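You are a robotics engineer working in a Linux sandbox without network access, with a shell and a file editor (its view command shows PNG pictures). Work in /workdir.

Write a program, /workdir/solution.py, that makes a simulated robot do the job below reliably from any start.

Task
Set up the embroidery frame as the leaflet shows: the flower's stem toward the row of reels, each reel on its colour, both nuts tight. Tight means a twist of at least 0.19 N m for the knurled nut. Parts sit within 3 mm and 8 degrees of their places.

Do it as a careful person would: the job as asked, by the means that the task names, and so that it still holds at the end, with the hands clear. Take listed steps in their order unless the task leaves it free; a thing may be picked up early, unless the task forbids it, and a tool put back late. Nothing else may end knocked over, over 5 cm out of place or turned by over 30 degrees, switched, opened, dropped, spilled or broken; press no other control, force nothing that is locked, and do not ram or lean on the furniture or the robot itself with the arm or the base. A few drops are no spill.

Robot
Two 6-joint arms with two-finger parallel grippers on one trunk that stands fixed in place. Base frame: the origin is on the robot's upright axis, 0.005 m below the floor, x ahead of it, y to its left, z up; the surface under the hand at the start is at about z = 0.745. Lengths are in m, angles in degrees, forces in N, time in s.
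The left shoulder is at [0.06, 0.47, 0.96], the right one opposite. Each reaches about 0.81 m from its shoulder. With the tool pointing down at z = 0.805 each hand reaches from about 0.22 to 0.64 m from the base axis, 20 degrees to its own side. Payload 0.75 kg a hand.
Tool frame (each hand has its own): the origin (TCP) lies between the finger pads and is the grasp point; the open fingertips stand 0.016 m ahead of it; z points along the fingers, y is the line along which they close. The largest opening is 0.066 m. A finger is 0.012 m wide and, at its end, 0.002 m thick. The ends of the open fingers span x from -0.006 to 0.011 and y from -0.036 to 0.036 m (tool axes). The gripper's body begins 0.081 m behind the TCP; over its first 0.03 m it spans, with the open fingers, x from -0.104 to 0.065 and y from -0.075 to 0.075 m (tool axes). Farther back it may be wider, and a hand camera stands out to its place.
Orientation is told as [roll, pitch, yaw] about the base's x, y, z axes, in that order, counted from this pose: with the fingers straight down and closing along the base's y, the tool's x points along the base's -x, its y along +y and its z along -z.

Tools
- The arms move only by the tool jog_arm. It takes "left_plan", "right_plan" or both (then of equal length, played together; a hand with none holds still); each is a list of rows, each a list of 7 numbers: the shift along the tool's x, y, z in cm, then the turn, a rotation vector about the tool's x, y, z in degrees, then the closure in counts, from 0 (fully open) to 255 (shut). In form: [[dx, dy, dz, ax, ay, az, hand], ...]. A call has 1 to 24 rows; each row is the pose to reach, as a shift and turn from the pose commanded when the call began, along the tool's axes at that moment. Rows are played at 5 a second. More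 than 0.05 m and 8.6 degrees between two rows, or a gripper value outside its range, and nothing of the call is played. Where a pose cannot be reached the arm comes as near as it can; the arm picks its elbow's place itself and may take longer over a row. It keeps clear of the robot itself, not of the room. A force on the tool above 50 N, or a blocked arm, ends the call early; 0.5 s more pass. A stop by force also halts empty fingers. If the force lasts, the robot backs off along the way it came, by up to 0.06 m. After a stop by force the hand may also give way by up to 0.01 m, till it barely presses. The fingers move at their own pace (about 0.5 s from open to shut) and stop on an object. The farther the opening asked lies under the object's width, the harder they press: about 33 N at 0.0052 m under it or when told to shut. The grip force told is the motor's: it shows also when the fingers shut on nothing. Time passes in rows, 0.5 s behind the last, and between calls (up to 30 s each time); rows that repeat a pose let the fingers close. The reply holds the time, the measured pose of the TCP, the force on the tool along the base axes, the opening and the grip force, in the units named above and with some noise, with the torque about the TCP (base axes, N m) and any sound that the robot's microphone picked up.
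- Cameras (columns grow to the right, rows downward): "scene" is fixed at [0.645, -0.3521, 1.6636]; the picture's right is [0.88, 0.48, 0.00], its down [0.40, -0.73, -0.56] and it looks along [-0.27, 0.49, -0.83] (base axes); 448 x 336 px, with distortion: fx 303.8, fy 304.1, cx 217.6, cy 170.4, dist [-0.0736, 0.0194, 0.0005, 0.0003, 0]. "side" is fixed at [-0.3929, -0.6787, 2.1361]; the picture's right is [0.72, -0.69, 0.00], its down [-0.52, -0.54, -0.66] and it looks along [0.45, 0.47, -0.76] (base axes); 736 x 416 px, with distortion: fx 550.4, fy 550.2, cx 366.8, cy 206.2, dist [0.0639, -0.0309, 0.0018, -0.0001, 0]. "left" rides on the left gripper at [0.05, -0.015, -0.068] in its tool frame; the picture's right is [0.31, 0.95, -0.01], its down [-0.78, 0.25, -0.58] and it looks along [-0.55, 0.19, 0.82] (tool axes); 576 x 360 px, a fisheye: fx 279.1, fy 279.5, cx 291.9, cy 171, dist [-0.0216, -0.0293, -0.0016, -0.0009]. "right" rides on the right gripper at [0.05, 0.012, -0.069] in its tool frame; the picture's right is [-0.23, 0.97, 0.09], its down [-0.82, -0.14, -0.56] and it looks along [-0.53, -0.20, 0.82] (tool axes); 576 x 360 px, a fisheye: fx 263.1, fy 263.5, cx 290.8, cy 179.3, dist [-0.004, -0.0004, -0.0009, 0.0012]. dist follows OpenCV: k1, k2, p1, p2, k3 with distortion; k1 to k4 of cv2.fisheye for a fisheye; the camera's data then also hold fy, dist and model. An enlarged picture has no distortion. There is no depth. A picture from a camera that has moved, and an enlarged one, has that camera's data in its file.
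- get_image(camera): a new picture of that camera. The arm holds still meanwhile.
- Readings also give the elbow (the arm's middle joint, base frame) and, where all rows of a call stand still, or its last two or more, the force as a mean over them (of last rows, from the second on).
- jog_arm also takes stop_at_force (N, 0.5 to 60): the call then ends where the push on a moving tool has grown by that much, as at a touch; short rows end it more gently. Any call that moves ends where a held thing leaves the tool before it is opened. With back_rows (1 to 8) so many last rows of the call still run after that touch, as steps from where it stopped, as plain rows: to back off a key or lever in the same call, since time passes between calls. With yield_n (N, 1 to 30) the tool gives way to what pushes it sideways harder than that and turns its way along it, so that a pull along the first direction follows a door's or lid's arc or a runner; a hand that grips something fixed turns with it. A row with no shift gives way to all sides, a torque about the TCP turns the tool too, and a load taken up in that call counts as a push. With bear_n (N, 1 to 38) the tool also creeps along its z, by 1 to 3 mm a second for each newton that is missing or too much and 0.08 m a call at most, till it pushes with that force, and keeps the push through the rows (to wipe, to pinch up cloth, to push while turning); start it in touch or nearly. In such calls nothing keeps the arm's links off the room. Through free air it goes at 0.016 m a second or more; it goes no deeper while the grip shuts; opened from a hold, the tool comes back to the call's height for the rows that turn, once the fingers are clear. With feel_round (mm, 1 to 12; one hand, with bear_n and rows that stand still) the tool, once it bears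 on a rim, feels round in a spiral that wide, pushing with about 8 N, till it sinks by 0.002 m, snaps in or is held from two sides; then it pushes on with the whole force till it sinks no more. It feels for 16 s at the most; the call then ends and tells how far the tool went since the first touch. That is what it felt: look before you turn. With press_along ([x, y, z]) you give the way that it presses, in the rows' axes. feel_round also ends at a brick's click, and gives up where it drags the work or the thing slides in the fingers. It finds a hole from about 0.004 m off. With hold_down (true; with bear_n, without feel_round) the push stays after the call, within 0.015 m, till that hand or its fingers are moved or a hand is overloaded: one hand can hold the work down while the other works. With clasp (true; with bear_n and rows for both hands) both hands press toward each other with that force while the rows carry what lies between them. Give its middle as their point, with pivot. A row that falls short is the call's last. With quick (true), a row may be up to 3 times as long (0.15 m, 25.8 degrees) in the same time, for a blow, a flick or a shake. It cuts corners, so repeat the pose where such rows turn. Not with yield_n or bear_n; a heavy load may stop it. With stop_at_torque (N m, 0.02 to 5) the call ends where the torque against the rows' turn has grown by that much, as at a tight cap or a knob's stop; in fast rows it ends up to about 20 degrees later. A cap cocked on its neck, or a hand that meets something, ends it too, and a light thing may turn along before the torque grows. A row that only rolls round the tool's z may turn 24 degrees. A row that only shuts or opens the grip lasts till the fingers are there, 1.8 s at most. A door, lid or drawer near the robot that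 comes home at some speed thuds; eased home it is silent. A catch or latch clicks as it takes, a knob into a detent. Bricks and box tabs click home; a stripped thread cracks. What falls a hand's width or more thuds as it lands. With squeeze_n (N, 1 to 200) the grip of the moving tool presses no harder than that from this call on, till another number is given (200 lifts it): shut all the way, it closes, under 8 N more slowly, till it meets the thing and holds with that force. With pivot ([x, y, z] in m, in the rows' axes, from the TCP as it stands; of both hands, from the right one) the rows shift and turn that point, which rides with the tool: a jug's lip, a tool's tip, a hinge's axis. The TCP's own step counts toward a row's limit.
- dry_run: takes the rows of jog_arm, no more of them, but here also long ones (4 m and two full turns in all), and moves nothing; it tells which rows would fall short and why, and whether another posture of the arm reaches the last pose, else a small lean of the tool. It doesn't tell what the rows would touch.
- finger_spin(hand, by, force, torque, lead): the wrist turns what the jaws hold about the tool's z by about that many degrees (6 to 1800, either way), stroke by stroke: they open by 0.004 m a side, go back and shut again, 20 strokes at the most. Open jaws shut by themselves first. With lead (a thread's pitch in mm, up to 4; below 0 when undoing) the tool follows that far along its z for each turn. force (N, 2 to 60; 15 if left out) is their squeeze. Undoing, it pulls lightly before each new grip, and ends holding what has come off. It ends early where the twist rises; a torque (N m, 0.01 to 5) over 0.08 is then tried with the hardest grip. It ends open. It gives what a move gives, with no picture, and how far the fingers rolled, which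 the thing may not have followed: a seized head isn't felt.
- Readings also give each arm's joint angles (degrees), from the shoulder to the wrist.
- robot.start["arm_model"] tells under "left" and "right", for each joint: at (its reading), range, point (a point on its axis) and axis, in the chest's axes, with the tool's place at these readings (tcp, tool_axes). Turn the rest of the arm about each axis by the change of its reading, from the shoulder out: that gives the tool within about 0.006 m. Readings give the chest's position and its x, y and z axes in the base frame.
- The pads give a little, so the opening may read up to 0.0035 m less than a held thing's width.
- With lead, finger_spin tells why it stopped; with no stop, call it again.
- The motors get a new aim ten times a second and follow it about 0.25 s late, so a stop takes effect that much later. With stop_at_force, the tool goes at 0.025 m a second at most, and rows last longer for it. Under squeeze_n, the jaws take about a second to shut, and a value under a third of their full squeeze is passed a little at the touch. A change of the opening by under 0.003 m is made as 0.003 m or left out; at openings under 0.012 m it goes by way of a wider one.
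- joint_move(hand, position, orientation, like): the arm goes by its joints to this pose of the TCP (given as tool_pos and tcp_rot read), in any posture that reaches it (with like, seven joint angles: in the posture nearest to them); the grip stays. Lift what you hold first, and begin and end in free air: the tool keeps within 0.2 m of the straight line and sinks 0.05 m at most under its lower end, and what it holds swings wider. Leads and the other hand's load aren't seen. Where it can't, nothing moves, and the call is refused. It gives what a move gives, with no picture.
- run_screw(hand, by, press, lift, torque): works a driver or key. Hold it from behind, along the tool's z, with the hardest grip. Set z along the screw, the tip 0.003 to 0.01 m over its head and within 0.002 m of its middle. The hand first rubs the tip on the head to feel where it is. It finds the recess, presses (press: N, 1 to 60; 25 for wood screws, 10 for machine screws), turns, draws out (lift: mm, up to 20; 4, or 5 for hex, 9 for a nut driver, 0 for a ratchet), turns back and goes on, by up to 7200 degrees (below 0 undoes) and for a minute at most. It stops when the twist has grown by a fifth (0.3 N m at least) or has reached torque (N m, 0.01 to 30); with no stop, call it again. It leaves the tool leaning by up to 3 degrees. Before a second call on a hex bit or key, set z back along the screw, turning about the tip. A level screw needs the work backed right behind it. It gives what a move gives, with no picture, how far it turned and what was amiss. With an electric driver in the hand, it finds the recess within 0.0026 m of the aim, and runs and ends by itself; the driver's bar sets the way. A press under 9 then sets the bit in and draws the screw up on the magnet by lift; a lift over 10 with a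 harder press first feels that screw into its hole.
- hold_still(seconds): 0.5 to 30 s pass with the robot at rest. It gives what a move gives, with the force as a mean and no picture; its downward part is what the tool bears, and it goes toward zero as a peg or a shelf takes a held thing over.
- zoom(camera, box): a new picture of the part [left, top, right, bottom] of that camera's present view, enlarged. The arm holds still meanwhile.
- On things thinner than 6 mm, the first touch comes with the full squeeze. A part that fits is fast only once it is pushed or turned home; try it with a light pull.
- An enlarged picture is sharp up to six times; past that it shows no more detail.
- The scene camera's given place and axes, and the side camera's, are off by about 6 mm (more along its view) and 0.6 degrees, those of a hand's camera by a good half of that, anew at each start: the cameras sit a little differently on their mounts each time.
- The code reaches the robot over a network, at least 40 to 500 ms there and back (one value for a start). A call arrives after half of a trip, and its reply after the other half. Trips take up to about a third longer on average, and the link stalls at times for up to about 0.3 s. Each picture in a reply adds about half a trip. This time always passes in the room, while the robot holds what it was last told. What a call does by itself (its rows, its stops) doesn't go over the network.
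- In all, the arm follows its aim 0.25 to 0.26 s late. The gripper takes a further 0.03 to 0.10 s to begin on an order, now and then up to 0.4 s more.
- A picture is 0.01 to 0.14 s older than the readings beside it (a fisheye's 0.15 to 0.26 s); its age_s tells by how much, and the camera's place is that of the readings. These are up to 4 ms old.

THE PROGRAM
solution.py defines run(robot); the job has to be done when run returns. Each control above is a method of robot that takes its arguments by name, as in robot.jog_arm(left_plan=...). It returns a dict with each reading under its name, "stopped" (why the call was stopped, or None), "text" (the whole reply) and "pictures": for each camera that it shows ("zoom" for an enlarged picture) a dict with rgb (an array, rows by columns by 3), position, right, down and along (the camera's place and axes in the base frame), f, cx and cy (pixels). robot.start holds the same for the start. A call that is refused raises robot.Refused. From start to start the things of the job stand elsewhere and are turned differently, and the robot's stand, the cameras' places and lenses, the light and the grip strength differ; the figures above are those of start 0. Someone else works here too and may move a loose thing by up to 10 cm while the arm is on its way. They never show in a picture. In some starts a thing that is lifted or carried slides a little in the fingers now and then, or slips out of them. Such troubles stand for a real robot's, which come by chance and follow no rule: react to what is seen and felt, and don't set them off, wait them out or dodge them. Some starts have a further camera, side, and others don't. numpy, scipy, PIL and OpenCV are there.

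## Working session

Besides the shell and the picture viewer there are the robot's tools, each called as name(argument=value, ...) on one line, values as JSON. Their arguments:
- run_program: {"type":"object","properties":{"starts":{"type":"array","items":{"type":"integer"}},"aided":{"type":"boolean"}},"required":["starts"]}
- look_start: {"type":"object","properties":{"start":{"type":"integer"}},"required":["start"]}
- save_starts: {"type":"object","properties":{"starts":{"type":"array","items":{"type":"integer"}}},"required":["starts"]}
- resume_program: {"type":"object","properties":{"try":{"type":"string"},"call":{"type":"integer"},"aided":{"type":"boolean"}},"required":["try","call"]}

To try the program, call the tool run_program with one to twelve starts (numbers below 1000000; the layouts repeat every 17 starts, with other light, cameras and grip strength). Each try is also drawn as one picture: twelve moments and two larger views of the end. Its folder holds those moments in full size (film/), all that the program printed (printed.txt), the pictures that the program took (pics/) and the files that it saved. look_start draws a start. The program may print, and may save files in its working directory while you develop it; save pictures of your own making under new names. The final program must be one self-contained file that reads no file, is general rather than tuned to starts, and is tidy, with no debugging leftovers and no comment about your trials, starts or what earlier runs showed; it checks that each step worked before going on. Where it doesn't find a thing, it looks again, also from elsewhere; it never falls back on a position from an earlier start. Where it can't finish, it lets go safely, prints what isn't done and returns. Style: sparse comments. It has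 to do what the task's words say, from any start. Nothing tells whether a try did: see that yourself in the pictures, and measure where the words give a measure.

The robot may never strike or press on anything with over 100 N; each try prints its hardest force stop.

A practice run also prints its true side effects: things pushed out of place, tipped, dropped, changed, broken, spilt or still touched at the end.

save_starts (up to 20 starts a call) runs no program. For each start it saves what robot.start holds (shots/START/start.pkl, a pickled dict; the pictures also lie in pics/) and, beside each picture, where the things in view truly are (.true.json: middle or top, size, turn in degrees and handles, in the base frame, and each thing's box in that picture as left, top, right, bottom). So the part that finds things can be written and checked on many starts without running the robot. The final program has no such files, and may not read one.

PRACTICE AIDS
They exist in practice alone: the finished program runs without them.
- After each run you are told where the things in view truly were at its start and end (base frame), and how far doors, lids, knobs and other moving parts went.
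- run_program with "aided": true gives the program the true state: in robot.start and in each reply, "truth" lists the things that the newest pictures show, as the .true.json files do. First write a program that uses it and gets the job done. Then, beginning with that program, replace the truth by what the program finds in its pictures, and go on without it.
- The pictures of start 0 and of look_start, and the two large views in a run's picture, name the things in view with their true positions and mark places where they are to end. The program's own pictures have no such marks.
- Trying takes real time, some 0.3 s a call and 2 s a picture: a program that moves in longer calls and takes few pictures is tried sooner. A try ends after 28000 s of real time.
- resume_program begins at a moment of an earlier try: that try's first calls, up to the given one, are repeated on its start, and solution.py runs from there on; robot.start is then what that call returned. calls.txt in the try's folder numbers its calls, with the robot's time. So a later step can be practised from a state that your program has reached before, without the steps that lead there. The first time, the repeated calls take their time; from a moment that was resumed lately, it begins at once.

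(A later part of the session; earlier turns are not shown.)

```bash
cd /workdir && cat src/d_track.py src/e_world.py
```

```text
# ---------------------------------------------------------------- edges

OPPONENT = np.array([[.45, .45, .45], [1., -1., 0], [.55, .55, -1.1]], np.float32)


def cast(placed, rays):
    """Depth, colour and index of the body that each camera ray meets first."""
    depth = np.full(len(rays), np.inf)
    colour = np.tile(np.array(MAT, float), (len(rays), 1))
    owner = np.full(len(rays), -1)
    for i, (solids, T, scale) in enumerate(placed):
        eye, d = inverse(T)[:3, 3] / scale, rays @ T[:3, :3]
        for solid in solids:
            to = solid.middle - eye
            near = np.flatnonzero(to @ to - (d @ to) ** 2 < solid.reach ** 2)
            if len(near):
                t, on_top = solid.hit(eye, d[near])
                first = t * scale < depth[near]
                k = near[first]
                depth[k], colour[k], owner[k] = t[first] * scale, solid.colours[on_top[first].astype(int)], i
    return depth, colour, owner


def outline(shot, solids, T, scale):
    eye = inverse(T)[:3, 3] / scale
    pieces = [piece for s in solids for piece in s.edges(eye, 5 * norm(s.middle - eye) / shot.focal[0])]
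    return np.vstack([p for p, _ in pieces]), np.vstack([t for _, t in pieces])


class Edges:
    """The points of the models' edges that a picture should show, with the step of colour at each."""

    def __init__(self, shot, placed, wanted):
        columns = []
        for i in wanted:
            solids, T, scale = placed[i]
            points, tangents = outline(shot, *placed[i])
            P = apply(T, points * scale)
            k = np.flatnonzero(shot.shows(P))
            columns.append((np.full(len(k), i), k, points[k], P[k], tangents[k] @ T[:3, :3].T))
        owner, index, points, P, tangents = (np.concatenate(c) for c in zip(*columns))
        pixels = shot.project(P)
        normals = unit(shot.project(P + tangents * 1e-4) - pixels) @ np.array([[0, 1.], [-1., 0]])
        steps = np.array([-.6, .6, -1.8, 1.8])[:, None, None]
        depth, colour, _ = cast(placed, shot.rays((pixels + steps * normals).reshape(-1, 2)))
        depth, colour = depth.reshape(4, -1), colour.reshape(4, -1, 3) @ OPPONENT.T
        step, wide_step = colour[1] - colour[0], colour[3] - colour[2]
        in_front = depth[:2].min(0) > norm(P) * (1 - 3 / shot.focal[0]) - .006
        keep = in_front & (norm(step) > 18) & ((step * wide_step).sum(1) > 0)
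        self.owner, self.index, self.points = owner[keep], index[keep], points[keep]
        self.pixels, self.normals, self.range = pixels[keep], normals[keep], norm(P)[keep]
        before, after = (colour[:2, keep] + colour[2:, keep]) / 2
        # Either side of an edge may lie in shadow.
        self.steps = np.array([after - before, .45 * after - before, after - .45 * before])

    def search(self, shot, reach):
        """Offsets along the normals of the three best matching edges within reach, and their strengths."""
        width = int(np.max(reach)) + 2
        offsets = np.arange(-width, width + 1.)
        line = self.pixels[:, None] + offsets[:, None] * self.normals[:, None]
        along = self.normals[:, None, ::-1] * [1.5, -1.5]
        profile = sum(shot.sample(line + k * along) for k in (-1, 0, 1)) / 3 @ OPPONENT.T
        slope = (profile[:, 2:] - profile[:, :-2]) / 2
        score = np.einsum('nkc,hnc->hnk', slope, unit(self.steps))
        left, mid, right = score[..., :-2], score[..., 1:-1], score[..., 2:]
        contrast = np.maximum(norm(self.steps), 18)[..., None]
        peak = (mid > left) & (mid >= right) & (mid > 1.2 + .02 * contrast) & (mid > .5 * norm(slope[:, 1:-1]))
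        peak &= np.abs(offsets[2:-2]) <= np.reshape(reach, (-1, 1))
        peak[1:] &= mid[1:] > .85 * norm(slope[:, 1:-1])
        strength = peak * np.minimum(mid / (.16 * contrast), 1 + .01 * mid / contrast) * [[[1]], [[.8]], [[.8]]]
        place = offsets[2:-2] + .5 * (left - right) / np.minimum(left - 2 * mid + right, -1e-6)
        place, strength = np.take_along_axis(place, strength.argmax(0)[None], 0)[0], strength.max(0)
        best = np.argsort(-strength, 1)[:, :3]
        strength = np.take_along_axis(strength, best, 1)
        return np.where(strength > 0, np.take_along_axis(place, best, 1), 1e3), strength


# ---------------------------------------------------------------- the estimate of the scene

AREA, CELL = np.array([[.1, -.75], [.95, .8]]), .01
CELLS = lattice(*AREA, CELL)


def spread(across, up, tilt, turn):
    """Standard deviations of a pose, from mm and degrees."""
    return np.array([across * MM, across * MM, up * MM, tilt * DEG, tilt * DEG, turn * DEG])


def adjoint(T):
    A = np.zeros((6, 6))
    A[:3, :3] = A[3:, 3:] = T[:3, :3]
    A[:3, 3:] = np.cross(T[:3, 3], T[:3, :3].T).T
    return A


def gravity(hand, q):
    """Approximate torque of the arm's own weight on each joint."""
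    points, axes, T = chain(hand, q)
    masses = ((.8, .3 * points[1] + .7 * points[2], 2), (.75, .38 * points[2] + .62 * points[3], 3),
              (1., points[3] + T[:3, 2] * .09, 6))
    lever = sum(mass * 9.8 * (centre - np.array(points)) * (np.arange(6) < joints)[:, None]
                for mass, centre, joints in masses)
    axes = np.array(axes)
    return lever[:, 0] * axes[:, 1] - lever[:, 1] * axes[:, 0]


def matched(scores):
    return [item for item, (share, count) in scores.items() if share > .38 and count >= 8]


class Body:
    """A part. Its parent is None (the table), the name of a hand, or the base."""

    def __init__(self, kind, slot):
        self.kind, self.slot, self.solids = kind, slot, SHAPES[kind]
        self.parent, self.local, self.missed = None, None, False

    @property
    def known(self):
        return self.local is not None


class World:
    WOBBLE = spread(.35, .35, .08, .08)

    def __init__(self):
        self.x, self.P, self.random = np.zeros(0), np.zeros((0, 0)), np.random.default_rng(0)
        self.common = self._allot([.06, .012])
        self.cameras = {name: self._allot(spread(5, 10, .6, .6)) for name in ('scene', 'side')}
        self.cameras.update({hand: self._allot(spread(2.5, 5, .4, .4)) for hand in HANDS})
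        self.stand = {hand: self._allot(spread(5, 3, .15, .05)) for hand in HANDS}
        self.offset = {hand: self._allot(np.array([1.5, 1, 1, 2.5, 2.5, 2.5]) * DEG) for hand in HANDS}
        self.flex = {hand: self._allot(np.array([0, .04, .08, .5, .5, 0]) * DEG) for hand in HANDS}
        self.wobble = {hand: self._allot(self.WOBBLE) for hand in HANDS}
        self.pads = {(hand, side): self._allot(spread(.5, .7, .3, .3)) for hand in HANDS for side in FINGERS}
        self.first_doubt = self.P.copy()
        kinds = ['base', 'leaflet', 'cradle', 'ring', 'hoop', 'cushion', *FLOSS, 'post', 'post', 'nut', 'nut']
        self.bodies = [Body(kind, self._allot(np.zeros(6))) for kind in kinds]
        self.base = self.bodies[0]
        self.read, self.joints, self.width, self.mount, self.gain = {}, {}, {}, {}, {}
        self.pegs, self.anchored, self.mat = (), set(), np.zeros(CELLS.shape[:2], bool)

    @contextlib.contextmanager
    def trial(self):
        """Undoes the changes made within it, unless the function that it gives is called."""
        x, P, kept = self.x.copy(), self.P.copy(), []
        places = [(body.parent, body.local, body.missed) for body in self.bodies]
        yield lambda: kept.append(True) or True
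        if not kept:
            self.x, self.P = x, P
            for body, place in zip(self.bodies, places):
                body.parent, body.local, body.missed = place

    def _allot(self, sigmas):
        slot = slice(len(self.x), len(self.x) + len(sigmas))
        self.x, self.P = np.pad(self.x, (0, len(sigmas))), np.pad(self.P, (0, len(sigmas)))
        self.loosen(slot, sigmas)
        return slot

    def loosen(self, slot, sigmas, frame=None):
        root = np.diag(sigmas) if frame is None else adjoint(frame) * sigmas
        self.P[slot, slot] += root @ root.T

    def forget(self, slot, sigmas, kept=0.):
        self.x[slot] *= kept
        self.P[slot] *= kept
        self.P[:, slot] *= kept
        self.loosen(slot, np.multiply(sigmas, np.sqrt(1 - kept * kept)))

    @property
    def scale(self):
        return 1 + self.x[0]

    @property
    def table(self):
        return .743 + self.x[1]

    def size(self, body):
        return 1. if body.kind == 'leaflet' else self.scale

    def all(self, kind):
        return [body for body in self.bodies if body.kind == kind]

    def moved(self, hand, read, joints, width):
        if hand in self.read:
            self.forget(self.wobble[hand], self.WOBBLE, .95 * np.exp(-norm(joints - self.joints[hand]) / .5))
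        self.read[hand], self.joints[hand], self.width[hand] = read, joints, width

    def footing(self, hand):
        return pose(SHOULDER[hand]) @ twist(self.x[self.stand[hand]]) @ pose(-SHOULDER[hand])

    def bend(self, hand, q):
        """By how much the joints' true angles exceed their readings."""
        return self.x[self.offset[hand]] + self.x[self.flex[hand]] * gravity(hand, q)

    def tool_at(self, hand, q):
        return self.footing(hand) @ forward(hand, q + self.bend(hand, q))

    def _linked(self, T, J, local, slot):
        T = T @ local @ twist(self.x[slot])
        J = J.copy()
        J[:, slot] = adjoint(T)
        return T, J

    def _frame(self, item):
        """The pose of the table (None), a hand or a body, and its derivative by the state."""
        if isinstance(item, Body):
            local = item.local
            if isinstance(item.parent, Body):
                local = pose(local[:3, 3] * self.scale, local[:3, :3])
            T, J = self._frame(item.parent)
            if isinstance(item.parent, Body):
                J[:3, 0] += T[:3, :3] @ item.local[:3, 3]
            return self._linked(T, J, local, item.slot)
        J = np.zeros((6, len(self.x)))
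        if item is None:
            J[2, 1] = 1
            return pose(UP * self.table), J
        q = self.joints[item]
        points, axes, _ = chain(item, q)
        J[:, self.offset[item]] = np.c_[np.cross(points, axes), axes].T
        J[:, self.flex[item]] = J[:, self.offset[item]] * gravity(item, q)
        J[:, self.stand[item]] = adjoint(pose(SHOULDER[item]))
        return self._linked(self.tool_at(item, q), J, inverse(forward(item, q)) @ self.read[item], self.wobble[item])

    def pose(self, item):
        return self._frame(item)[0]

    def _eye(self, shot):
        slot = self.cameras[shot.camera]
        if shot.camera in HANDS:
            return self._linked(*self._frame(shot.camera), self.mount[shot.camera], slot)
        return self._linked(np.eye(4), np.zeros((6, len(self.x))), shot.told, slot)

    def eye(self, shot):
        return self._eye(shot)[0]

    def put(self, body, parent, T, sigmas):
        local = inverse(self.pose(parent)) @ T
        if isinstance(parent, Body):
            local[:3, 3] /= self.scale
        body.parent, body.local, body.missed = parent, local, False
        self.forget(body.slot, np.zeros(6))
        self.jolt(body, sigmas)

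    def jolt(self, body, sigmas):
        """Allows for a body having moved, along the table's axes."""
        self.loosen(body.slot, sigmas, pose(R=self.pose(body)[:3, :3].T))

    def unlearn(self):
        """Doubts all that was learnt, except for what is on the base."""
        count = len(self.first_doubt)
        self.P[:count] = self.P[:, :count] = 0
        self.P[:count, :count] = self.first_doubt
        self.anchored, self.base.missed = set(), True
        for body in self.bodies[1:]:
            if body.parent is not self.base:
                body.parent = body.local = None

    def doubt(self, a, b, point):
        """The largest standard deviation of a's level position against b, at a point."""
        J = self._frame(a)[1] - self._frame(b)[1]
        J = (J[:3] + np.cross(J[3:].T, point).T)[:2]
        return np.sqrt(np.linalg.eigvalsh(J @ self.P @ J.T)[-1])

    def scene(self, shot):
        """The things that a picture may show, their models in its frame, and their derivatives."""
        eye, J_eye = self._eye(shot)
        frames = [(body, body.solids, self.size(body), self._frame(body)) for body in self.bodies if body.known]
        for hand in HANDS:
            T, J = self._frame(hand)
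            frames += [(hand, solids, 1., self._linked(T, J, pose([0, side * self.width[hand] / 2, 0]),
                                                       self.pads[hand, side])) for side, solids in FINGERS.items()]
            frames += [(None, solids, 1., (link, J)) for solids, link in self.links(hand, T, hand != shot.camera)]
        frames.append((None, PLATFORM, 1., (np.eye(4), J_eye)))
        back = inverse(eye)
        A = adjoint(back)
        return ([item for item, *_ in frames], [(solids, back @ T, scale) for _, solids, scale, (T, _) in frames],
                [A @ (J - J_eye) for *_, (_, J) in frames])

    def in_sight(self, shot, body):
        """The share of a body that a camera can see."""
        items, placed, _ = self.scene(shot)
        _, T, scale = placed[items.index(body)]
        P = apply(T, np.vstack([solid.skin(.01) for solid in body.solids]) * scale * .97)
        return np.mean(shot.shows(P, 10) & (cast(placed, unit(P))[2] == items.index(body)))

    def links(self, hand, tool, with_hand=True):
        q = self.joints[hand]
        points = chain(hand, q)[0]
        return [(LINKS[0], pose(points[1], rot_z(q[0]) @ rot_y(q[1]))),
                (LINKS[1], pose(points[2], rot_z(q[0]) @ rot_y(q[1] + q[2])))] + [(LINKS[2], tool)] * with_hand

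    def _rows(self, shot, edges, items, placed, jacobians):
        H = np.zeros((len(edges.owner), len(self.x)))
        for i in set(edges.owner):
            k = edges.owner == i
            _, T, scale = placed[i]
            P = apply(T, edges.points[k] * scale)
            shifts = (shot.project(P[:, None] + np.eye(3) * 1e-5) - edges.pixels[k][:, None]) / 1e-5
            g = np.einsum('nij,nj->ni', shifts, edges.normals[k])
            H[k] = np.c_[g, np.cross(P, g)] @ jacobians[i]
            if isinstance(items[i], Body) and items[i].kind != 'leaflet':
                H[k, 0] += (g * (P - T[:3, 3])).sum(1) / scale
        return H

    def shifted(self, shot, shift):
        """The state in which a camera sees the scene as if that were moved by shift."""
        x, eye, slot = self.x.copy(), self.eye(shot), self.cameras[shot.camera]
        T = twist(x[slot]) @ inverse(shift @ eye) @ eye
        x[slot] = np.r_[T[:3, 3], rotvec(T[:3, :3])]
        return x

    def fit(self, shot, chosen, limit=45, start=None):
        """Moves the state to fit the chosen things' edges; tells (share matched, points) for each.

        Edges are sought up to limit pixels from where they are in the starting state.
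        """
        prior, shrink = self.x, 1.
        self.x = prior if start is None else start
        while True:
            items, placed, jacobians = self.scene(shot)
            edges = Edges(shot, placed, [i for i, item in enumerate(items) if item in chosen])
            if len(edges.owner) < 6:
                self.x = prior
                return {}
            H = self._rows(shot, edges, items, placed, jacobians)
            grain = np.hypot(.7, .15 * MM * shot.focal[0] / edges.range)
            slack = np.minimum(3 * np.sqrt(np.maximum((H @ self.P * H).sum(1), 0)), limit) * shrink
            offsets, strength = edges.search(shot, 3.5 * grain + slack)
            offsets = offsets + (H @ (self.x - prior))[:, None]
            crowd = 1 + np.bincount(edges.owner)[edges.owner] / 40
            rows = np.arange(len(H))
            for part in (.5, .35, .25, .15, .1):
                sigma = np.maximum(grain, part * slack)
                miss = (offsets - (H @ (self.x - prior))[:, None]) / sigma[:, None]
                weights = strength / (1 + miss ** 2) ** 2
                best = weights.argmax(1)
                match = weights[rows, best]
                weighted = H.T * (match / sigma ** 2 / crowd)
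                A = np.eye(len(prior)) + self.P @ (weighted @ H)
                self.x = prior + np.linalg.solve(A, self.P @ (weighted @ offsets[rows, best]))
            if shrink < 1 and (slack < 4 * grain).all():
                break
            shrink *= .5
        self.P = np.linalg.solve(A, self.P)
        self.P = (self.P + self.P.T) / 2
        match = match / np.clip(strength[rows, best], .5, 1)
        owner = np.where((match > .3) | (shot.sample(edges.pixels[None]).mean(-1)[0] > 48), edges.owner, -1)
        scores = {}
        for i in set(owner) - {-1}:
            k = owner == i
            share = match[k].mean()
            if isinstance(items[i], Body):
                # The few edges that tell how a round thing is turned have to match as well.
                telling = np.abs(H[k, items[i].slot.stop - 1]) * edges.range[k] / shot.focal[0] > .006
                share = min(share, match[k][telling].mean() + .15) if telling.sum() > 11 else share
            scores[items[i]] = share, k.sum()
        return scores

    def settle(self, shot, chosen, tries, enough=1., limit=45):
        """The best of several fits, begun as far apart as the state is in doubt."""
        x, P, results = self.x, self.P, []
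        root = np.linalg.cholesky(P + np.eye(len(x)) * 1e-12)
        for k in range(tries):
            self.x, self.P = x, P
            start = x + root @ self.random.normal(size=len(x))
            scores = self.fit(shot, chosen, min(limit, 14), start) if k else self.fit(shot, chosen, limit)
            shares, counts = np.reshape(list(scores.values()), (-1, 2)).T
            results.append(((shares - .25) @ counts, -k, scores, self.x, self.P))
            if shares @ counts >= enough * counts.sum():
                break
        _, _, scores, self.x, self.P = max(results)
        return scores

    def observe(self, shot):
        """Takes in a picture, leaving out the things that it does not show where they should be."""
        chosen = [body for body in self.bodies if body.known and body.kind != 'leaflet']
        chosen += [shot.camera] if shot.camera in HANDS else []
        x, P = self.x, self.P
        scores = self.settle(shot, chosen, 5, .58)
        good = matched(scores)
        if len(good) < len(scores):
            start, self.x, self.P = self.x, x, P
            if good:
                scores.update(self.fit(shot, good, 5, start))
        return scores
```

```bash
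cd /workdir && cat src/f_find.py src/g_arm.py
```

```text
# ---------------------------------------------------------------- finding things

# For each kind: the height of the face that is sought, the grid (mm), the turns tried (degrees), its telling colour.
SIGNS = {
    'base': (23, 7, range(0, 180, 6), WOOD),
    'leaflet': (4, 7, range(-135, -44, 3), WHITE),
    'cradle': (11, 4, range(0, 180, 9), WOOD),
    'ring': (10, 4, range(0, 180, 9), DARK),
    'hoop': (6, 4, range(0, 360, 20), PETAL),
    'cushion': (24, 3, [0], RED),
    'post': (50, 2, [0], DARK),
    'nut': (15, 2, [0], STEEL),
    **{name: (38, 2, [0], SHAPES[name][1].colours[0]) for name in FLOSS},
}


def tones(rgb):
    return np.log(np.asarray(rgb, np.float32) + 25) @ np.array([[1, 0, 0], [-1, -1, 1], [0, 1, 0]], np.float32)


def likeness(rgb, colour):
    """How well pixels have a colour, from 0 to 1. Small things come out paler than they are."""
    miss, hue = tones(rgb) - tones(colour), (tones(colour) - tones(MAT)) * [1, 1, 0]
    miss = miss - np.clip(miss @ hue / (hue @ hue + 1e-6), -.35, 0)[..., None] * hue
    return 1 / (1 + (norm(miss / ([.05, .07, .3] + .12 * np.abs(hue))) / 2.2) ** 4)


@functools.lru_cache(None)
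def template(kind, turn):
    """A thing's colours from above with a margin of mat, and the weight of each."""
    height, step = SIGNS[kind][:2]
    half = step * (int(max(norm(s.middle[:2]) + s.reach for s in SHAPES[kind]) / MM / step) + 3)
    points = lattice([-half] * 2, [half + 1] * 2, step) * MM
    depth, colour, owner = (a.reshape(*points.shape[:2], -1) for a in cast(
        [(SHAPES[kind], pose(-UP * 50, rot_z(turn * DEG)), 1.)], unit(level(points, -50).reshape(-1, 3))))
    face = np.abs(50 - depth[..., 0] - height * MM) < .035
    margin = cv2.dilate(face.astype(np.uint8), cv2.getStructuringElement(cv2.MORPH_ELLIPSE, (7, 7)))
    weight = np.float32(face | (margin > 0) & (owner[..., 0] < 0))
    return cv2.GaussianBlur(colour, (0, 0), .7), weight / weight.sum()


def concordance(rgb, colours, weight):
    """How well the contrasts about each point of a picture agree with a template's, up to 1."""
    picture, pattern = (tones(c) * np.float32([2, 1.3, 1]) for c in (rgb, colours))
    pattern -= (pattern * weight[..., None]).sum((0, 1))
    common = sum(cv2.filter2D(picture[..., c], -1, pattern[..., c] * weight) for c in range(3))
    variance = cv2.filter2D((picture ** 2).sum(-1), -1, weight) - (cv2.filter2D(picture, -1, weight) ** 2).sum(-1)
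    return 2 * common / (variance + (pattern ** 2 * weight[..., None]).sum())


class Sight:
    """A picture with its colours balanced on the mat, set against the estimate."""

    def __init__(self, world, shot):
        self.world, self.shot = world, shot
        pixels = lattice([0, 0], shot.size + 3, 4)
        rays, eye = shot.rays(pixels), world.eye(shot)
        self.items, placed, _ = world.scene(shot)
        depth, self.expected, self.owner = (a.reshape(*rays.shape[:2], *a.shape[1:])
                                            for a in cast(placed, rays.reshape(-1, 3)))
        self.rays = rays @ eye[:3, :3].T
        depth = np.minimum(depth, (world.table - eye[2, 3]) / np.minimum(self.rays[..., 2], -1e-6))
        self.ground = eye[:3, 3] + self.rays * depth[..., None]
        self.rgb = shot.sample(pixels) * shot.shows(rays)[..., None]
        middle = (np.abs(self.ground[..., :2] - [.5, .05]) < [.27, .5]).all(-1)
        rgb = self.rgb[middle & (self.owner < 0) & (self.rgb[..., 1] > 65)]
        if len(rgb) > 400:
            purple = (.35 * rgb[:, 0] + .65 * rgb[:, 2]) / rgb[:, 1]
            world.gain[shot.camera] = MAT / np.median(rgb[purple > np.quantile(purple, .85) - .03], 0)
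        self.gain = world.gain.get(shot.camera, 1.)

    def colours(self, points, ignored=()):
        """The colours at a grid of points, and where the picture has a clear view of them."""
        P = apply(inverse(self.world.eye(self.shot)), points)
        pixels = self.shot.project(P)
        cell = np.round(np.clip(pixels, 0, self.shot.size - 1) / 4).astype(int)
        blocks = np.array([item not in ignored for item in self.items] + [False])
        return self.shot.sample(pixels) * self.gain, self.shot.shows(P) & ~blocks[self.owner[cell[..., 1], cell[..., 0]]]

    def chart(self):
        """Notes where the mat lies bare."""
        rgb, clear = self.colours(level(CELLS, self.world.table))
        self.world.mat |= clear & (np.maximum(likeness(rgb, MAT), likeness(rgb * 1.4, MAT)) > .75)

    def candidates(self, kind, ignored):
        height, step, turns, colour = SIGNS[kind]
        size, table = MM * (1 if kind == 'leaflet' else self.world.scale), self.world.table
        points = lattice(*AREA, step * size)
        rgb, clear = self.colours(level(points, table + height * size), ignored)
        x, y, w, h = cv2.boundingRect(cv2.dilate(clear.astype(np.uint8), np.ones((9, 9))))
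        if not w:
            return
        rgb[~clear] = MAT
        rgb, points = rgb[y:y + h, x:x + w], points[y:y + h, x:x + w]
        scores = np.array([concordance(rgb, *template(kind, turn)) for turn in turns])
        best = scores.max(0)
        peaks = np.argwhere((best == cv2.dilate(best, np.ones((9, 9)))) & (best > .35))
        for i, j in sorted(peaks, key=lambda p: -best[p[0], p[1]])[:3 if len(turns) > 1 else 7]:
            yield pose([*points[i, j], table], rot_z(turns[scores[:, i, j].argmax()] * DEG))

    def agreement(self, body):
        """How well the picture has the body's telling colour, over how many pixels, and its share in view."""
        items, placed, _ = self.world.scene(self.shot)
        i = items.index(body)
        solids, T, scale = placed[i]
        corners = self.shot.project(apply(T, outline(self.shot, solids, T, scale)[0] * scale))
        low, high = np.clip([corners.min(0), corners.max(0)], -self.shot.size, 2 * self.shot.size)
        step = max((high - low).max() / 45, 1)
        pixels = lattice(low, high + 1, step).reshape(-1, 2)
        rays = self.shot.rays(pixels)
        _, colour, owner = cast(placed, rays)
        shown = (owner == i) & self.shot.shows(rays)
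        telling = shown & (colour == SIGNS[body.kind][3]).all(1)
        if not telling.any():
            return 0, 0, 0
        rgb = self.shot.sample(pixels[None, telling]) * self.gain
        like = {kind: likeness(rgb, SIGNS[kind][3]).mean() for kind in (FLOSS if body.kind in FLOSS else [body.kind])}
        return (2 * like[body.kind] - sum(like.values()), telling.sum() * step ** 2,
                shown.sum() / (cast([placed[i]], rays)[2] == 0).sum())

    def peg_colours(self, T):
        """The colours under the pegs of a base at this pose, if they show there."""
        points = level(np.array(PEGS)[:, None] + circle(12, 12), BOARD_TOP) * MM * self.world.scale
        rgb, clear = self.colours(apply(T, points), self.world.bodies)
        shares = {name: (likeness(rgb, colour) * clear).mean(1) for name, colour in FLOSS.items()}
        order = max(itertools.permutations(FLOSS), key=lambda o: sum(shares[n][i] for i, n in enumerate(o)))
        return order if np.median([shares[n][i] for i, n in enumerate(order)]) > .5 else None

    def flower(self, T, body):
        """The hoop's pose, turned to where its bloom is seen."""
        points = lattice([-45, -45], [46, 46], 2)
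        rgb, clear = self.colours(apply(T, level(points, 1.5) * MM * self.world.scale), [body])
        x, y = (points * (likeness(rgb, PETAL) * clear * (norm(points) < 45))[..., None]).sum((0, 1))
        return T @ pose(R=rot_z(np.arctan2(-x, y)))

    def confirms(self, body, start=None):
        world, T = self.world, self.world.pose(body)
        slack = (30 if body.kind in ('base', 'leaflet') else 2.5 * SIGNS[body.kind][1]) * MM
        limit = slack * self.shot.focal[0] / norm(T[:3, 3] - world.eye(self.shot)[:3, 3])
        share, count = world.fit(self.shot, [body], limit, start).get(body, (0, 0))
        if share < .5 or count < 14:
            return False
        like, area, in_view = self.agreement(body)
        return like > .5 and area > 30 and in_view > (.35 if body is world.base and world.pegs else .55)

    def find(self, body):
        """Looks for a body anywhere on the table."""
        for T in self.candidates(body.kind, [body]):
            if body.kind == 'leaflet' and abs(T[1, 3] - self.world.pose(self.world.base)[1, 3]) > .4:
                continue
            with self.world.trial() as keep:
                self.world.put(body, None, T, spread(40, 0, 0, 10 if len(SIGNS[body.kind][2]) > 1 else 0))
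                if body.kind == 'hoop':
                    self.confirms(body)
                    self.world.put(body, None, self.flower(self.world.pose(body), body), spread(40, 0, 0, 10))
                if self.agreement(body)[0] > .25 and self.confirms(body):
                    return keep()
        return False

    def retrieve(self, body, loosen):
        """Looks for a body near where it was, after a function has widened the doubt about it."""
        with self.world.trial() as keep:
            loosen()
            share, count = self.world.settle(self.shot, [body], 20, .75, 60).get(body, (0, 0))
            return share > .45 and count >= 14 and self.agreement(body)[0] > .3 and keep()

    def anchor(self):
        """Finds the base, and with it a camera's error, however large."""
        world, base = self.world, self.world.base
        for T in self.candidates('base', world.bodies):
            for T in (T, T @ pose(R=rot_z(np.pi))):
                if base.known and abs(heading(T @ inverse(world.pose(base)))) > (80 if base.missed else 25) * DEG:
                    continue
                with world.trial() as keep:
                    if not base.known or base.missed:
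                        world.put(base, None, T, spread(40, 0, 0, 10))
                    if self.confirms(base, world.shifted(self.shot, T @ inverse(world.pose(base)))):
                        order = world.pegs or self.peg_colours(world.pose(base))
                        if order:
                            world.pegs, base.solids = order, base_solids(order)
                            world.anchored.add(self.shot.camera)
                            return keep()
        return False


# ---------------------------------------------------------------- moving the arms

OPEN = .066


class Trouble(Exception):
    """A step did not work."""


def tool_pose(position, yaw, tilt=0.):
    """The tool pointing down, tilted toward the direction yaw, in which its camera looks."""
    return pose(position, rot_z(yaw) @ rot_y(-tilt) @ DOWN)


def beside_shoulder(hand, inward, distance, height, tilt=0., look=None):
    side = -np.sign(SHOULDER[hand][1]) * DEG
    place = SHOULDER[hand] + rot_z(side * inward)[0] * [distance, -distance, 0]
    return tool_pose([*place[:2], height], side * (inward if look is None else look), tilt * DEG)


def jacobian(hand, q, point):
    points, axes, _ = chain(hand, q)
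    return np.c_[np.cross(axes, point - np.array(points)), axes].T


def gap(A, B):
    """The shift and turn, in base axes, from pose A to pose B."""
    return np.r_[B[:3, 3] - A[:3, 3], rotvec(B[:3, :3] @ A[:3, :3].T)]


def between(A, B, step=.008):
    d = gap(A, B)
    n = int(max(norm(d[:3]) / step, norm(d[3:]) / (3 * DEG))) + 1
    return [pose(A[:3, 3] + d[:3] * k / n, rot(d[3:] * k / n) @ A[:3, :3]) for k in range(1, n + 1)]


def swing(hand, start, end, step=.028):
    length = norm(forward(hand, end)[:3, 3] - forward(hand, start)[:3, 3])
    n = int(1.3 * max(length / step, np.abs(end - start).max() / (6 * DEG))) + 1
    t = np.arange(1, n + 1) / n
    return list(start + np.outer(t - .1 * np.sin(2 * np.pi * t), end - start))


class Arm:
    """Drives one arm joint by joint, allowing for each joint's sag and friction."""
    SCATTER = np.array([.07, .12, .2, .15, .22, .2]) * DEG
    JUMP = np.array([.07, .06, .26, .13, .22, .13]) * DEG

    def __init__(self, rig, hand):
        self.rig, self.world, self.hand = rig, rig.world, hand
        self.command, self.synchronous, self.bias, self.opening = None, False, np.zeros(6), OPEN

    @property
    def q(self):
        return self.world.joints[self.hand]

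    @property
    def tool(self):
        return self.world.pose(self.hand)

    @property
    def width(self):
        return self.world.width[self.hand]

    def solve(self, T):
        q = joints_for(self.hand, inverse(self.world.footing(self.hand)) @ T)
        return q - self.world.bend(self.hand, q)

    def _aim(self, q, direction):
        load = gravity(self.hand, q)
        sag = np.array([0, .14, .07, 0, .03, 0]) + load * [0, .15, .062, .65, .35, 0]
        friction = np.array([.17, .55, .4, .13, .23, .2]) + np.abs(load) * [0, .072, 0, 0, 0, 0]
        return q + (direction * friction - sag) * DEG - self.bias

    def synchronise(self):
        """Gives the arm a known command near where it stands, which has to be in free air."""
        T = forward(self.hand, self._aim(self.q, 0))
        angles = Rotation.from_matrix(T[:3, :3] @ DOWN).as_euler('xyz', degrees=True)
        try:
            self.rig.call('joint_move', hand=self.hand, position=T[:3, 3].tolist(), orientation=angles.tolist())
        except Trouble:
            T = T if self.command is None else self.command
        self.command, self.synchronous = T, True

    def send(self, poses, **options):
        """Plays commanded poses; tells why they were stopped, if they were."""
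        rows, last = [], self.command
        for T in poses:
            d = gap(last, T)
            rows += between(last, T, .04) if norm(d[:3]) > .048 or norm(d[3:]) > 8.4 * DEG else [T]
            last = T
        closure = float(np.clip(255 * (1 - self.opening / OPEN), 0, 255))
        for k in range(0, len(rows), 24):
            steps = [inverse(self.command) @ T for T in rows[k:k + 24]]
            plan = [[*(T[:3, 3] * 100).tolist(), *(rotvec(T[:3, :3]) / DEG).tolist(), closure] for T in steps]
            stopped = self.rig.call('jog_arm', **{self.hand + '_plan': plan}, **options)['stopped']
            if stopped:
                self.command, self.synchronous = forward(self.hand, self._aim(self.q, 0)), False
                return stopped
            self.command = rows[k:k + 24][-1]
        return None

    def follow(self, path, learn=True, jump=0., **options):
        last, direction, poses = self.q, np.zeros(6), []
        for q in path:
            direction = np.where(np.abs(q - last) > .01 * DEG, np.sign(q - last), direction)
            poses.append(forward(self.hand, self._aim(q, direction) - direction * jump))
            last = q
        stopped = self.send(poses + poses[-1:], **options)
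        if stopped and 'torque' not in stopped:
            raise Trouble(f'the {self.hand} arm was {stopped}')
        if learn and self.synchronous:
            miss = (self.q - last) * np.abs(direction)
            self.bias += .15 * miss + .7 * (miss - np.clip(miss, -2.5 * self.SCATTER, 2.5 * self.SCATTER))
            self.bias = np.clip(self.bias, -4 * DEG, 4 * DEG)
        return stopped

    def along(self, poses, **options):
        return self.follow(np.array([self.solve(T) for T in poses]) + self.q - self.solve(self.tool), **options)

    def line(self, target, step=.008, **options):
        self.along(between(self.tool, target, step), **options)

    def grip(self, opening, **options):
        self.opening = opening
        self.send([self.command] * 2, **options)

    def nudge(self, error, point, weights, fixed=()):
        """Takes out an error of the pose about a point, with as few joints as are worth moving."""
        J, wish = weights @ jacobian(self.hand, self.q, point), weights @ error
        noise = (J ** 2).sum(0) * self.SCATTER ** 2
        best = (np.inf, None)
        free = [j for j in range(6) if j not in fixed]
        for used in itertools.chain.from_iterable(itertools.combinations(free, n + 1) for n in range(len(free))):
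            used = list(used)
            step = np.zeros(6)
            damping = np.eye(len(used)) / (5 * DEG) ** 2
            step[used] = np.linalg.solve(J[:, used].T @ J[:, used] + damping, J[:, used].T @ wish)
            step = np.sign(step) * np.maximum(np.abs(step), 1.2 * self.JUMP)
            cost = norm(wish - J @ step) ** 2 + .3 * noise[used].sum() + norm(step / (5 * DEG)) ** 2
            if cost < best[0]:
                best = cost, step
        self.follow([self.q + best[1]], jump=self.JUMP)


class Rig:
    """The robot, with every reading and picture passed on to the estimate."""

    def __init__(self, robot):
        self.robot, self.world, self.last = robot, World(), {}
        self._note(robot.start)
        self.lenses = {name: Shot(name, data) for name, data in robot.start['pictures'].items()}
        self.fixed = [name for name in ('side', 'scene') if name in self.lenses]
        for hand in HANDS:
            self.lenses[hand] = self.lenses.get(hand) or self.picture(hand)
            self.world.mount[hand] = inverse(self.world.read[hand]) @ self.lenses[hand].told
        self.arms = {hand: Arm(self, hand) for hand in HANDS}

    def _note(self, reply):
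        self.last.update(reply)
        for hand, mirror in zip(HANDS, (-1, 1)):
            if hand + '_tool_pos' in reply:
                R = Rotation.from_euler('xyz', reply[hand + '_tcp_rot'], degrees=True).as_matrix() @ DOWN
                read = pose(reply[hand + '_tool_pos'], R)
                q = np.delete(reply[hand + '_joint angles'], 2) * DEG * [mirror, 1, 1, mirror, 1, mirror]
                # The tool's reading is finer than those of the joints.
                weights = np.repeat([1 / (.05 * MM), 1 / (.03 * DEG)], 3)
                J = weights[:, None] * jacobian(hand, q, read[:3, 3])
                miss = weights * gap(forward(hand, q), read)
                q += np.linalg.solve(J.T @ J + np.eye(6) / (.06 * DEG) ** 2, J.T @ miss)
                self.world.moved(hand, read, q, reply[hand + '_gripper_width'])

    def call(self, name, **arguments):
        try:
            reply = getattr(self.robot, name)(**arguments)
        except self.robot.Refused as refusal:
            raise Trouble(f'{name} was refused ({refusal})') from refusal
        self._note(reply)
        return reply

    def picture(self, camera):
        return Shot(camera, self.call('get_image', camera=camera)['pictures'][camera])

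    def close_up(self, camera, point, radius):
        """An enlarged picture of what lies within a radius of a point."""
        lens = self.lenses[camera]
        P = apply(inverse(self.world.eye(lens)), point)
        half = np.clip(radius * lens.focal[0] / norm(P), 30, lens.size[1] / 2)
        middle = np.clip(lens.project(P), half, lens.size - half)
        corners = np.r_[middle - half, middle + half].astype(int).tolist()
        return Shot(camera, self.call('zoom', camera=camera, box=corners)['pictures']['zoom'])
```

```bash
cd /workdir && cat src/h_plan.py src/i_scout.py
```

```text
# ---------------------------------------------------------------- planning

PAD = np.array([3.3, 0, 12]) * MM
CRUISE, FAR, STRETCH, NOTCH = .16, .06, .585, 7.5 * DEG
TILTS = np.array([0, 9, 18, 26, 33, 40, -9, -18, -26, -33]) * DEG
# For each kind: how high above its foot the fingertips end (mm), and into how many equal turns its places divide.
HOLDS = {'cushion': (10.5, 24), 'post': (37.5, 24), 'nut': (3, 24), **dict.fromkeys(FLOSS, (19, 24)),
         'cradle': (5.3, 2), 'ring': (1.8, 2), 'hoop': (8.6, 1)}
WALLS = {'cradle': (66, 74), 'ring': (59, 74), 'hoop': (57, 64)}

Grasp = collections.namedtuple('Grasp', 'tool width cost')
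Carry = collections.namedtuple('Carry', 'cost hand grasp source goal')


def grasps(kind, scale):
    """Ways to hold a part, as poses of the tool in the part's frame."""
    def pinch(x, angle, yaw, tip, width, cost):
        for tilt in TILTS:
            z = tip * scale + 3.7 * np.cos(tilt) + 5 * abs(np.sin(tilt))
            pad = PAD * [.25, 1, 1] if kind == 'nut' and not tilt else PAD
            tool = pose(R=rot_z(angle * DEG)) @ tool_pose([x * scale * MM, 0, z * MM], yaw * DEG, tilt) @ pose(-pad)
            yield Grasp(tool, width * scale * MM, cost + (tilt / (30 * DEG)) ** 2)

    tip = HOLDS[kind][0]
    if kind not in WALLS:
        return list(pinch(0, 0, 0, tip, 2 * RADIUS[kind], 0))
    inner, outer = WALLS[kind]
    angles = range(0, 360, 15) if kind == 'hoop' else range(30, 151, 15)
    return [grasp for angle in angles for yaw in (-90, 90)
            for grasp in pinch((inner + outer) / 2, angle, yaw, tip, outer - inner, 0)]


def turns(T, count):
    return [T @ pose(R=rot_z(2 * np.pi * k / count)) for k in range(count)]


def strain(q):
    """The cost of a posture, infinite near the joints' limits and where the arm or wrist is straight."""
    _, shoulder, elbow, forearm, wrist, roll = q / DEG
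    margins = ((elbow - 32) / 30, (150 - elbow) / 15, (68 - shoulder) / 8, (wrist - 14) / 20, (121 - wrist) / 12,
               (100 - abs(forearm)) / 60, (166 - abs(roll)) / 15)
    return np.inf if min(margins) < 0 else 1.5 * sum((1 - m) ** 2 for m in margins if m < 1) + (roll / 250) ** 2


def above(hand, T, height, stretch=STRETCH):
    """A pose higher up, drawn toward the shoulder if the arm needs that."""
    T = raised(T, height)
    wrist = T[:3, 3] - T[:3, 2] * HAND_LENGTH - SHOULDER[hand]
    T[:2, 3] -= unit(wrist[:2]) * max(0, norm(wrist[:2]) - np.sqrt(max(stretch ** 2 - wrist[2] ** 2, .04)))
    return T


@functools.lru_cache(None)
def hull(opening):
    """Points over the hand, and the room that each needs."""
    points = [solid.skin(spacing) + [0, side * opening / 2, 0]
              for side in FINGERS for solid, spacing in zip(FINGERS[side], (.008, .02, .016))]
    points = np.vstack(points + [solid.skin(.025) for solid in LINKS[2]])
    return points, MM + .11 * np.hypot(15.7 * MM - points[:, 2], .6 * points[:, 0])


def distances(obstacles, points):
    flat = points.reshape(-1, 3)
    least = np.full(len(flat), FAR)
    for solids, T, scale in obstacles:
        local = apply(inverse(T), flat) / scale
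        for solid in solids:
            offset = local - solid.middle
            near = np.flatnonzero(np.einsum('ij,ij->i', offset, offset) < (solid.reach + FAR) ** 2)
            if len(near):
                least[near] = np.minimum(least[near], solid.distance(local[near]) * scale)
    return least.reshape(points.shape[:-1])


class Planner:
    def __init__(self, world):
        self.world = world

    def obstacles(self, without=None):
        world = self.world
        bodies = [body for body in world.bodies if body.known and body is not without]
        return ([(body.solids, world.pose(body), world.size(body)) for body in bodies] + [(PLATFORM, np.eye(4), 1.)]
                + [(WALL, world.pose(body), 1.) for body in bodies if body.kind == 'leaflet'])

    def on_mat(self, points):
        cell = np.clip(np.round((points[..., :2] - AREA[0]) / CELL), 0, np.array(CELLS.shape[1::-1]) - 1).astype(int)
        return self.world.mat[cell[..., 1], cell[..., 0]]

    def crowding(self, tools, opening, obstacles):
        """The cost of each pose of the hand for coming near things, or low over what is not the mat."""
        skin, room = hull(round(opening, 3))
        points = np.array([apply(T, skin) for T in tools])
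        height = points[..., 2] - self.world.table
        free = distances(obstacles, points)
        ratio = (np.minimum(free, height) / room).min(1)
        strange = (height < .15) & (free == FAR) & ~self.on_mat(points)
        return np.where(ratio < .6, np.inf, 3 * np.maximum(1.7 - ratio, 0) ** 2) + 2 * strange.mean(1)

    def stances(self, hand, body, T, ways):
        """For each grasp, the least cost of holding a part at a place, and the turn of the part that has it."""
        options = turns(T, HOLDS[body.kind][1])
        tools = np.array(options)[None] @ np.array([grasp.tool for grasp in ways])[:, None]
        back, offset = inverse(self.world.footing(hand)), self.world.x[self.world.offset[hand]]
        lift = pose(UP * (.095 if body.kind == 'post' and T[2, 3] > self.world.table + .01 else .035))
        cost = np.array([[strain(joints_for(hand, back @ lift @ tool) - offset) for tool in row] for row in tools])
        able = np.isfinite(cost)
        if able.any():
            obstacles = self.obstacles(body) + [(body.solids, T, self.world.scale)]
            cost[able] += [strain(joints_for(hand, back @ tool) - offset) for tool in tools[able]]
            cost[able] = cost[able] / 2 + self.crowding(tools[able], ways[0].width + .012, obstacles)
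        return cost.min(1), [options[k] for k in cost.argmin(1)]

    def resting_places(self, body):
        """Free spots, on the mat or the base's board, that both arms may reach or that one reaches with ease."""
        world = self.world
        radius = RADIUS[body.kind] * MM * world.scale
        spots = level(CELLS.reshape(-1, 2), world.table)
        on_board = (np.abs(apply(inverse(world.pose(world.base)), spots)[:, :2]) < np.array([.115, .093])
                    * world.scale - radius).all(1) & (body.kind not in WALLS)
        borne = self.on_mat(spots[:, None, :2] + np.vstack([circle(radius + .015, 12), circle(radius / 2, 4)]))
        spots[on_board, 2] += BOARD_TOP * MM * world.scale
        spots = spots[on_board | (borne.mean(1) > .9)]
        column = np.vstack([level(circle(radius, int(radius / .004)), z) for z in (.008, .03, .06)])
        obstacles = [(solids[1:] if solids is world.base.solids else solids, T, scale)
                     for solids, T, scale in self.obstacles(body)]
        free = distances(obstacles, spots[:, None] + column).min(1)
        low = spots[:, 2] == world.table
        board = [(world.base.solids[:1], world.pose(world.base), world.scale)]
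        free[low] = np.minimum(free[low], distances(board, spots[low, None] + column).min(1))
        spots, free = spots[free > .012], free[free > .012]
        reach = np.array([norm(spots[:, :2] - SHOULDER[hand][:2]) for hand in HANDS])
        chosen = []
        for cost, count in ((reach.max(0), 8), (np.abs(reach.min(0) - .42), 9)):
            for k in np.argsort(cost - np.minimum(free, .035) + np.maximum(.3 - spots[:, 0], 0)):
                if len(chosen) < count and all(norm(spots[k] - other) > .035 for other in chosen):
                    chosen.append(spots[k])
        places = [T for spot in chosen for T in turns(pose(spot), 7 if body.kind in WALLS else 1)]
        skin = np.vstack([solid.skin(.01) for solid in body.solids]) * world.scale
        return [T for T in places if body.kind not in WALLS or distances(obstacles + board, apply(T, skin)).min() > .01]

    def carry(self, body, goal):
        """The next carry on a part's way to its goal: straight there, or to where it is taken anew."""
        ways = grasps(body.kind, self.world.scale)
        own = np.array([grasp.cost for grasp in ways])

        def best(starts, ends):
            totals = {hand: starts[hand][0] + ends[hand][0] + own for hand in HANDS}
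            hand = min(HANDS, key=lambda h: totals[h].min())
            k = totals[hand].argmin()
            return Carry(totals[hand][k], hand, ways[k], starts[hand][1][k], ends[hand][1][k])

        def at(T):
            return {hand: self.stances(hand, body, T, ways) for hand in HANDS}

        start, end = at(self.world.pose(body)), at(goal)
        first = best(start, end)
        cost, direct, detour = first.cost, True, 3
        for T in self.resting_places(body) if cost > detour else ():
            middle = at(T)
            leg = best(start, middle)
            total = detour + .7 * leg.cost + best(middle, end).cost
            if total < cost:
                cost, first, direct = total, leg, False
        if not np.isfinite(cost):
            raise Trouble(f'no arm can carry the {body.kind}')
        return first, direct

    def sweep(self, arm, nut, tool, sense):
        """By how many notches a hand can turn about a nut from a pose."""
        tools = [turned(tool, self.world.pose(nut)[:3, 3], sense * k * NOTCH) for k in range(42)]
        path = np.array([arm.solve(T) for T in tools])
        cost = self.crowding(tools, .038, self.obstacles()) + [strain(q) for q in path]
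        able = (cost[1:] < cost[0] + 1.5) & (np.abs(np.diff(path, axis=0)).max(1) < 2.5 * NOTCH)
        return np.argmin(np.append(able, False))

    def stroke(self, arms, nut, seat):
        """The arm, the first pose about the nut's foot, and the notches of the longest stroke on a seated nut."""
        ways, options = grasps('nut', self.world.scale), []
        with self.world.trial():
            self.world.put(nut, None, seat, np.zeros(6))
            for arm in arms:
                for grasp, cost, T in zip(ways, *self.stances(arm.hand, nut, seat, ways)):
                    if np.isfinite(cost):
                        tool = raised(T @ grasp.tool, MM)
                        back, on = (self.sweep(arm, nut, tool, sense) for sense in (1, -1))
                        first = pose(R=rot_z(back * NOTCH)) @ pose(-T[:3, 3]) @ tool
                        options.append(((back + on) / (5 + cost + grasp.cost), arm, first, back + on))
        if not any(option[0] for option in options):
            raise Trouble('no arm can turn the nut')
        return max(options, key=lambda option: option[0])[1:]

    def route(self, arm, goal, load=None):
        """A path of the joints to a pose, both at carrying height, that keeps clear of things and the other arm."""
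        world, hand = self.world, arm.hand
        other, = set(HANDS) - {hand}
        obstacles = self.obstacles(load) + [(solids, T, 1.) for solids, T in world.links(other, world.pose(other))]
        obstacles.append(([box(-20, 30, -70, 70, -70, 16, BLACK)], world.pose(other), 1.))
        skin = hull(OPEN)[0]
        if load:
            skin = np.vstack([skin] + [apply(inverse(arm.tool) @ world.pose(load), solid.skin(.02) * world.scale)
                                       for solid in load.solids])
        options = []
        for height, stretch in ((None, None), (.05, .53), (.08, .45), (.1, .38), (.18, .45)):
            vias = [arm.solve(above(hand, T, height, stretch)) for T in (arm.tool, goal)] if height else []
            stops = [arm.q] + [q for q in vias if np.isfinite(strain(q))] + [arm.solve(goal)]
            path = [q for a, b in zip(stops, stops[1:]) for q in swing(hand, a, b)]
            free = distances(obstacles, np.array([apply(world.tool_at(hand, q), skin) for q in path])).min(1)
            if free.min() >= min(.03, .8 * free[0], .8 * free[-1]) > 0:
                return path
            options.append((free.min(), path))
        free, path = max(options, key=lambda option: option[0])
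        if free < .006:
            raise Trouble(f'the {hand} arm has no free way')
        return path

    def vantage(self, arm, point, distance, aside=0., steepness=80.):
        """A pose from which the hand's camera sees a point between the fingertips."""
        camera = self.world.mount[arm.hand][:3, 3]
        sight = camera + unit(np.array([.008, 0, .016]) - camera) * distance
        toward = point - SHOULDER[arm.hand]
        options = []
        for turn, slope in itertools.product((aside, aside / 2, 0), range(35, 111, 5)):
            T = tool_pose(point, np.arctan2(toward[1], toward[0]) + turn * DEG, (63 - slope) * DEG) @ pose(-sight)
            cost = strain(arm.solve(T)) + ((slope - steepness) / 20) ** 2 + ((turn - aside) / 30) ** 2
            options.append((cost + (T[2, 3] < self.world.table + CRUISE) * 100, T))
        obstacles = self.obstacles() + [(BACK, pose(UP * self.world.table), 1.)]
        for cost, T in sorted(options, key=lambda option: option[0]):
            if cost < 100 and distances(obstacles, apply(T, hull(OPEN)[0])).min() > .04:
                return T
        return None


# ---------------------------------------------------------------- looking about

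class Scout:
    """Moves the cameras about and keeps the estimate of the table up to date."""
    SPOTS = ((.33, .3), (.56, .33), (.56, .08), (.28, .08), (.36, .52), (.68, .5))

    def __init__(self, robot):
        self.rig = Rig(robot)
        self.world, self.arms = self.rig.world, self.rig.arms
        self.planner, self.parked, self.given_up = Planner(self.world), set(), []

    def load(self, arm):
        return next((body for body in self.world.bodies if body.known and body.parent == arm.hand), None)

    def cruising(self, arm, T):
        load = self.load(arm)
        hang = arm.tool[2, 3] - self.world.pose(load)[2, 3] if load else .016
        return above(arm.hand, T, max(self.world.table + CRUISE + hang - T[2, 3], 0))

    def travel(self, arm, T):
        """Goes up to carrying height, across, and down to a pose."""
        if norm(gap(arm.tool, self.cruising(arm, arm.tool))) > .01:
            arm.line(self.cruising(arm, arm.tool), .02)
        if not arm.synchronous:
            arm.synchronise()
        top = self.cruising(arm, T)
        self.parked.discard(arm.hand)
        arm.follow(self.planner.route(arm, top, self.load(arm)) + [arm.solve(P) for P in between(top, T, .016)])

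    def park(self, arm):
        if arm.hand not in self.parked:
            self.travel(arm, beside_shoulder(arm.hand, 0, .27, 1.09, 18, 62))
            if arm.opening < OPEN:
                arm.grip(OPEN)
            self.parked.add(arm.hand)

    def use(self, hand):
        self.park(self.arms[HANDS[hand == 'left']])
        return self.arms[hand]

    def study(self, shot):
        """Takes in a picture and looks in it for what is missing; tells which things are where they were."""
        world = self.world
        if shot.camera not in world.anchored:
            if shot.camera in HANDS:
                world.settle(shot, [shot.camera], 12, .92)
            if not Sight(world, shot).anchor():
                return []
        scores = world.observe(shot)
        shown, sight = matched(scores), Sight(world, shot)
        if shot.camera in HANDS:
            sight.chart()
        for body in world.bodies if shot.camera in HANDS else world.all('leaflet'):
            share, count = scores.get(body, (0, 0))
            if body in shown:
                body.missed = False
            elif share < .25 and count >= 18 and body.parent is None and world.in_sight(shot, body) > .5:
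                body.missed = True
            if (body.missed or not body.known) and (sight.anchor() if body is world.base else sight.find(body)):
                sight = Sight(world, shot)
        return shown

    def view(self, hand, point, distance, aside=0, steepness=80):
        T = self.planner.vantage(self.arms[hand], np.array(point), distance, aside, steepness)
        if T is None:
            return []
        arm = self.use(hand)
        self.travel(arm, T)
        if arm.opening < OPEN:
            arm.grip(OPEN)
        return self.study(self.rig.picture(hand))

    def calibrate(self, hand):
        """Learns an arm's errors from views of the base."""
        world, side, count = self.world, np.sign(SHOULDER[hand][1]), 0
        for y, distance, aside, steepness in ((.1, .48, 0, 72), (-.1, .4, 35, 55), (.25, .34, -30, 75), (0, .48, -15, 50),
                                              (.1, .44, 50, 70), (.2, .4, 15, 60), (-.15, .44, -45, 62)):
            point = world.pose(world.base)[:3, 3] if world.base.known else (.44, y * side, world.table)
            world.anchored.discard(hand)
            count += world.base in self.view(hand, point, distance, aside * side, steepness)
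            if count == 3:
                break
        if not count:
            raise Trouble(f'the {hand} camera does not find the base')
        world.anchored.add(hand)

    def search(self):
        """Looks for the things that are not where they were: about their last places, then all over the table."""
        world = self.world
        for body in world.bodies:
            if body.known and body.missed:
                point = np.append(world.pose(body)[:2, 3], world.table)
                hands = sorted(HANDS, key=lambda hand: norm(point - SHOULDER[hand]))
                for hand, way in itertools.product(hands, ((.36, 0, 68), (.27, 40, 55), (.27, -40, 80))):
                    if body.missed:
                        self.view(hand, point, *way)
                if body.missed and body is not world.base:
                    body.parent = body.local = None
        for aside, steepness, distance in ((25, 62, .36), (-30, 75, .28), (0, 50, .42)):
            for (hand, side), (x, y) in itertools.product((('right', -1), ('left', 1)), self.SPOTS):
                if all(body.known or body in self.given_up for body in world.bodies):
                    return
                self.view(hand, (x, y * side, world.table), distance, aside * side, steepness)
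        self.given_up = [body for body in world.bodies if not body.known]

    def survey(self):
        world = self.world
        for arm in self.arms.values():
            if arm.command is None:
                arm.synchronise()
        for arm in sorted(self.arms.values(), key=lambda arm: -arm.tool[2, 3]):
            self.park(arm)
        world.unlearn()
        self.given_up = []
        for hand, side in zip(HANDS, (1, -1)):
            self.overlook()
            self.calibrate(hand)
            for (x, y), aside in zip(self.SPOTS[:2], (-25, 20)):
                self.view(hand, (x, y * side + .07, world.table), .4, aside * side)
        self.overlook()
        self.search()

    def overlook(self):
        for camera in self.rig.fixed:
            if camera not in self.world.anchored:
                self.study(self.rig.close_up(camera, (.54, .04, self.world.table + .03), .38))
```

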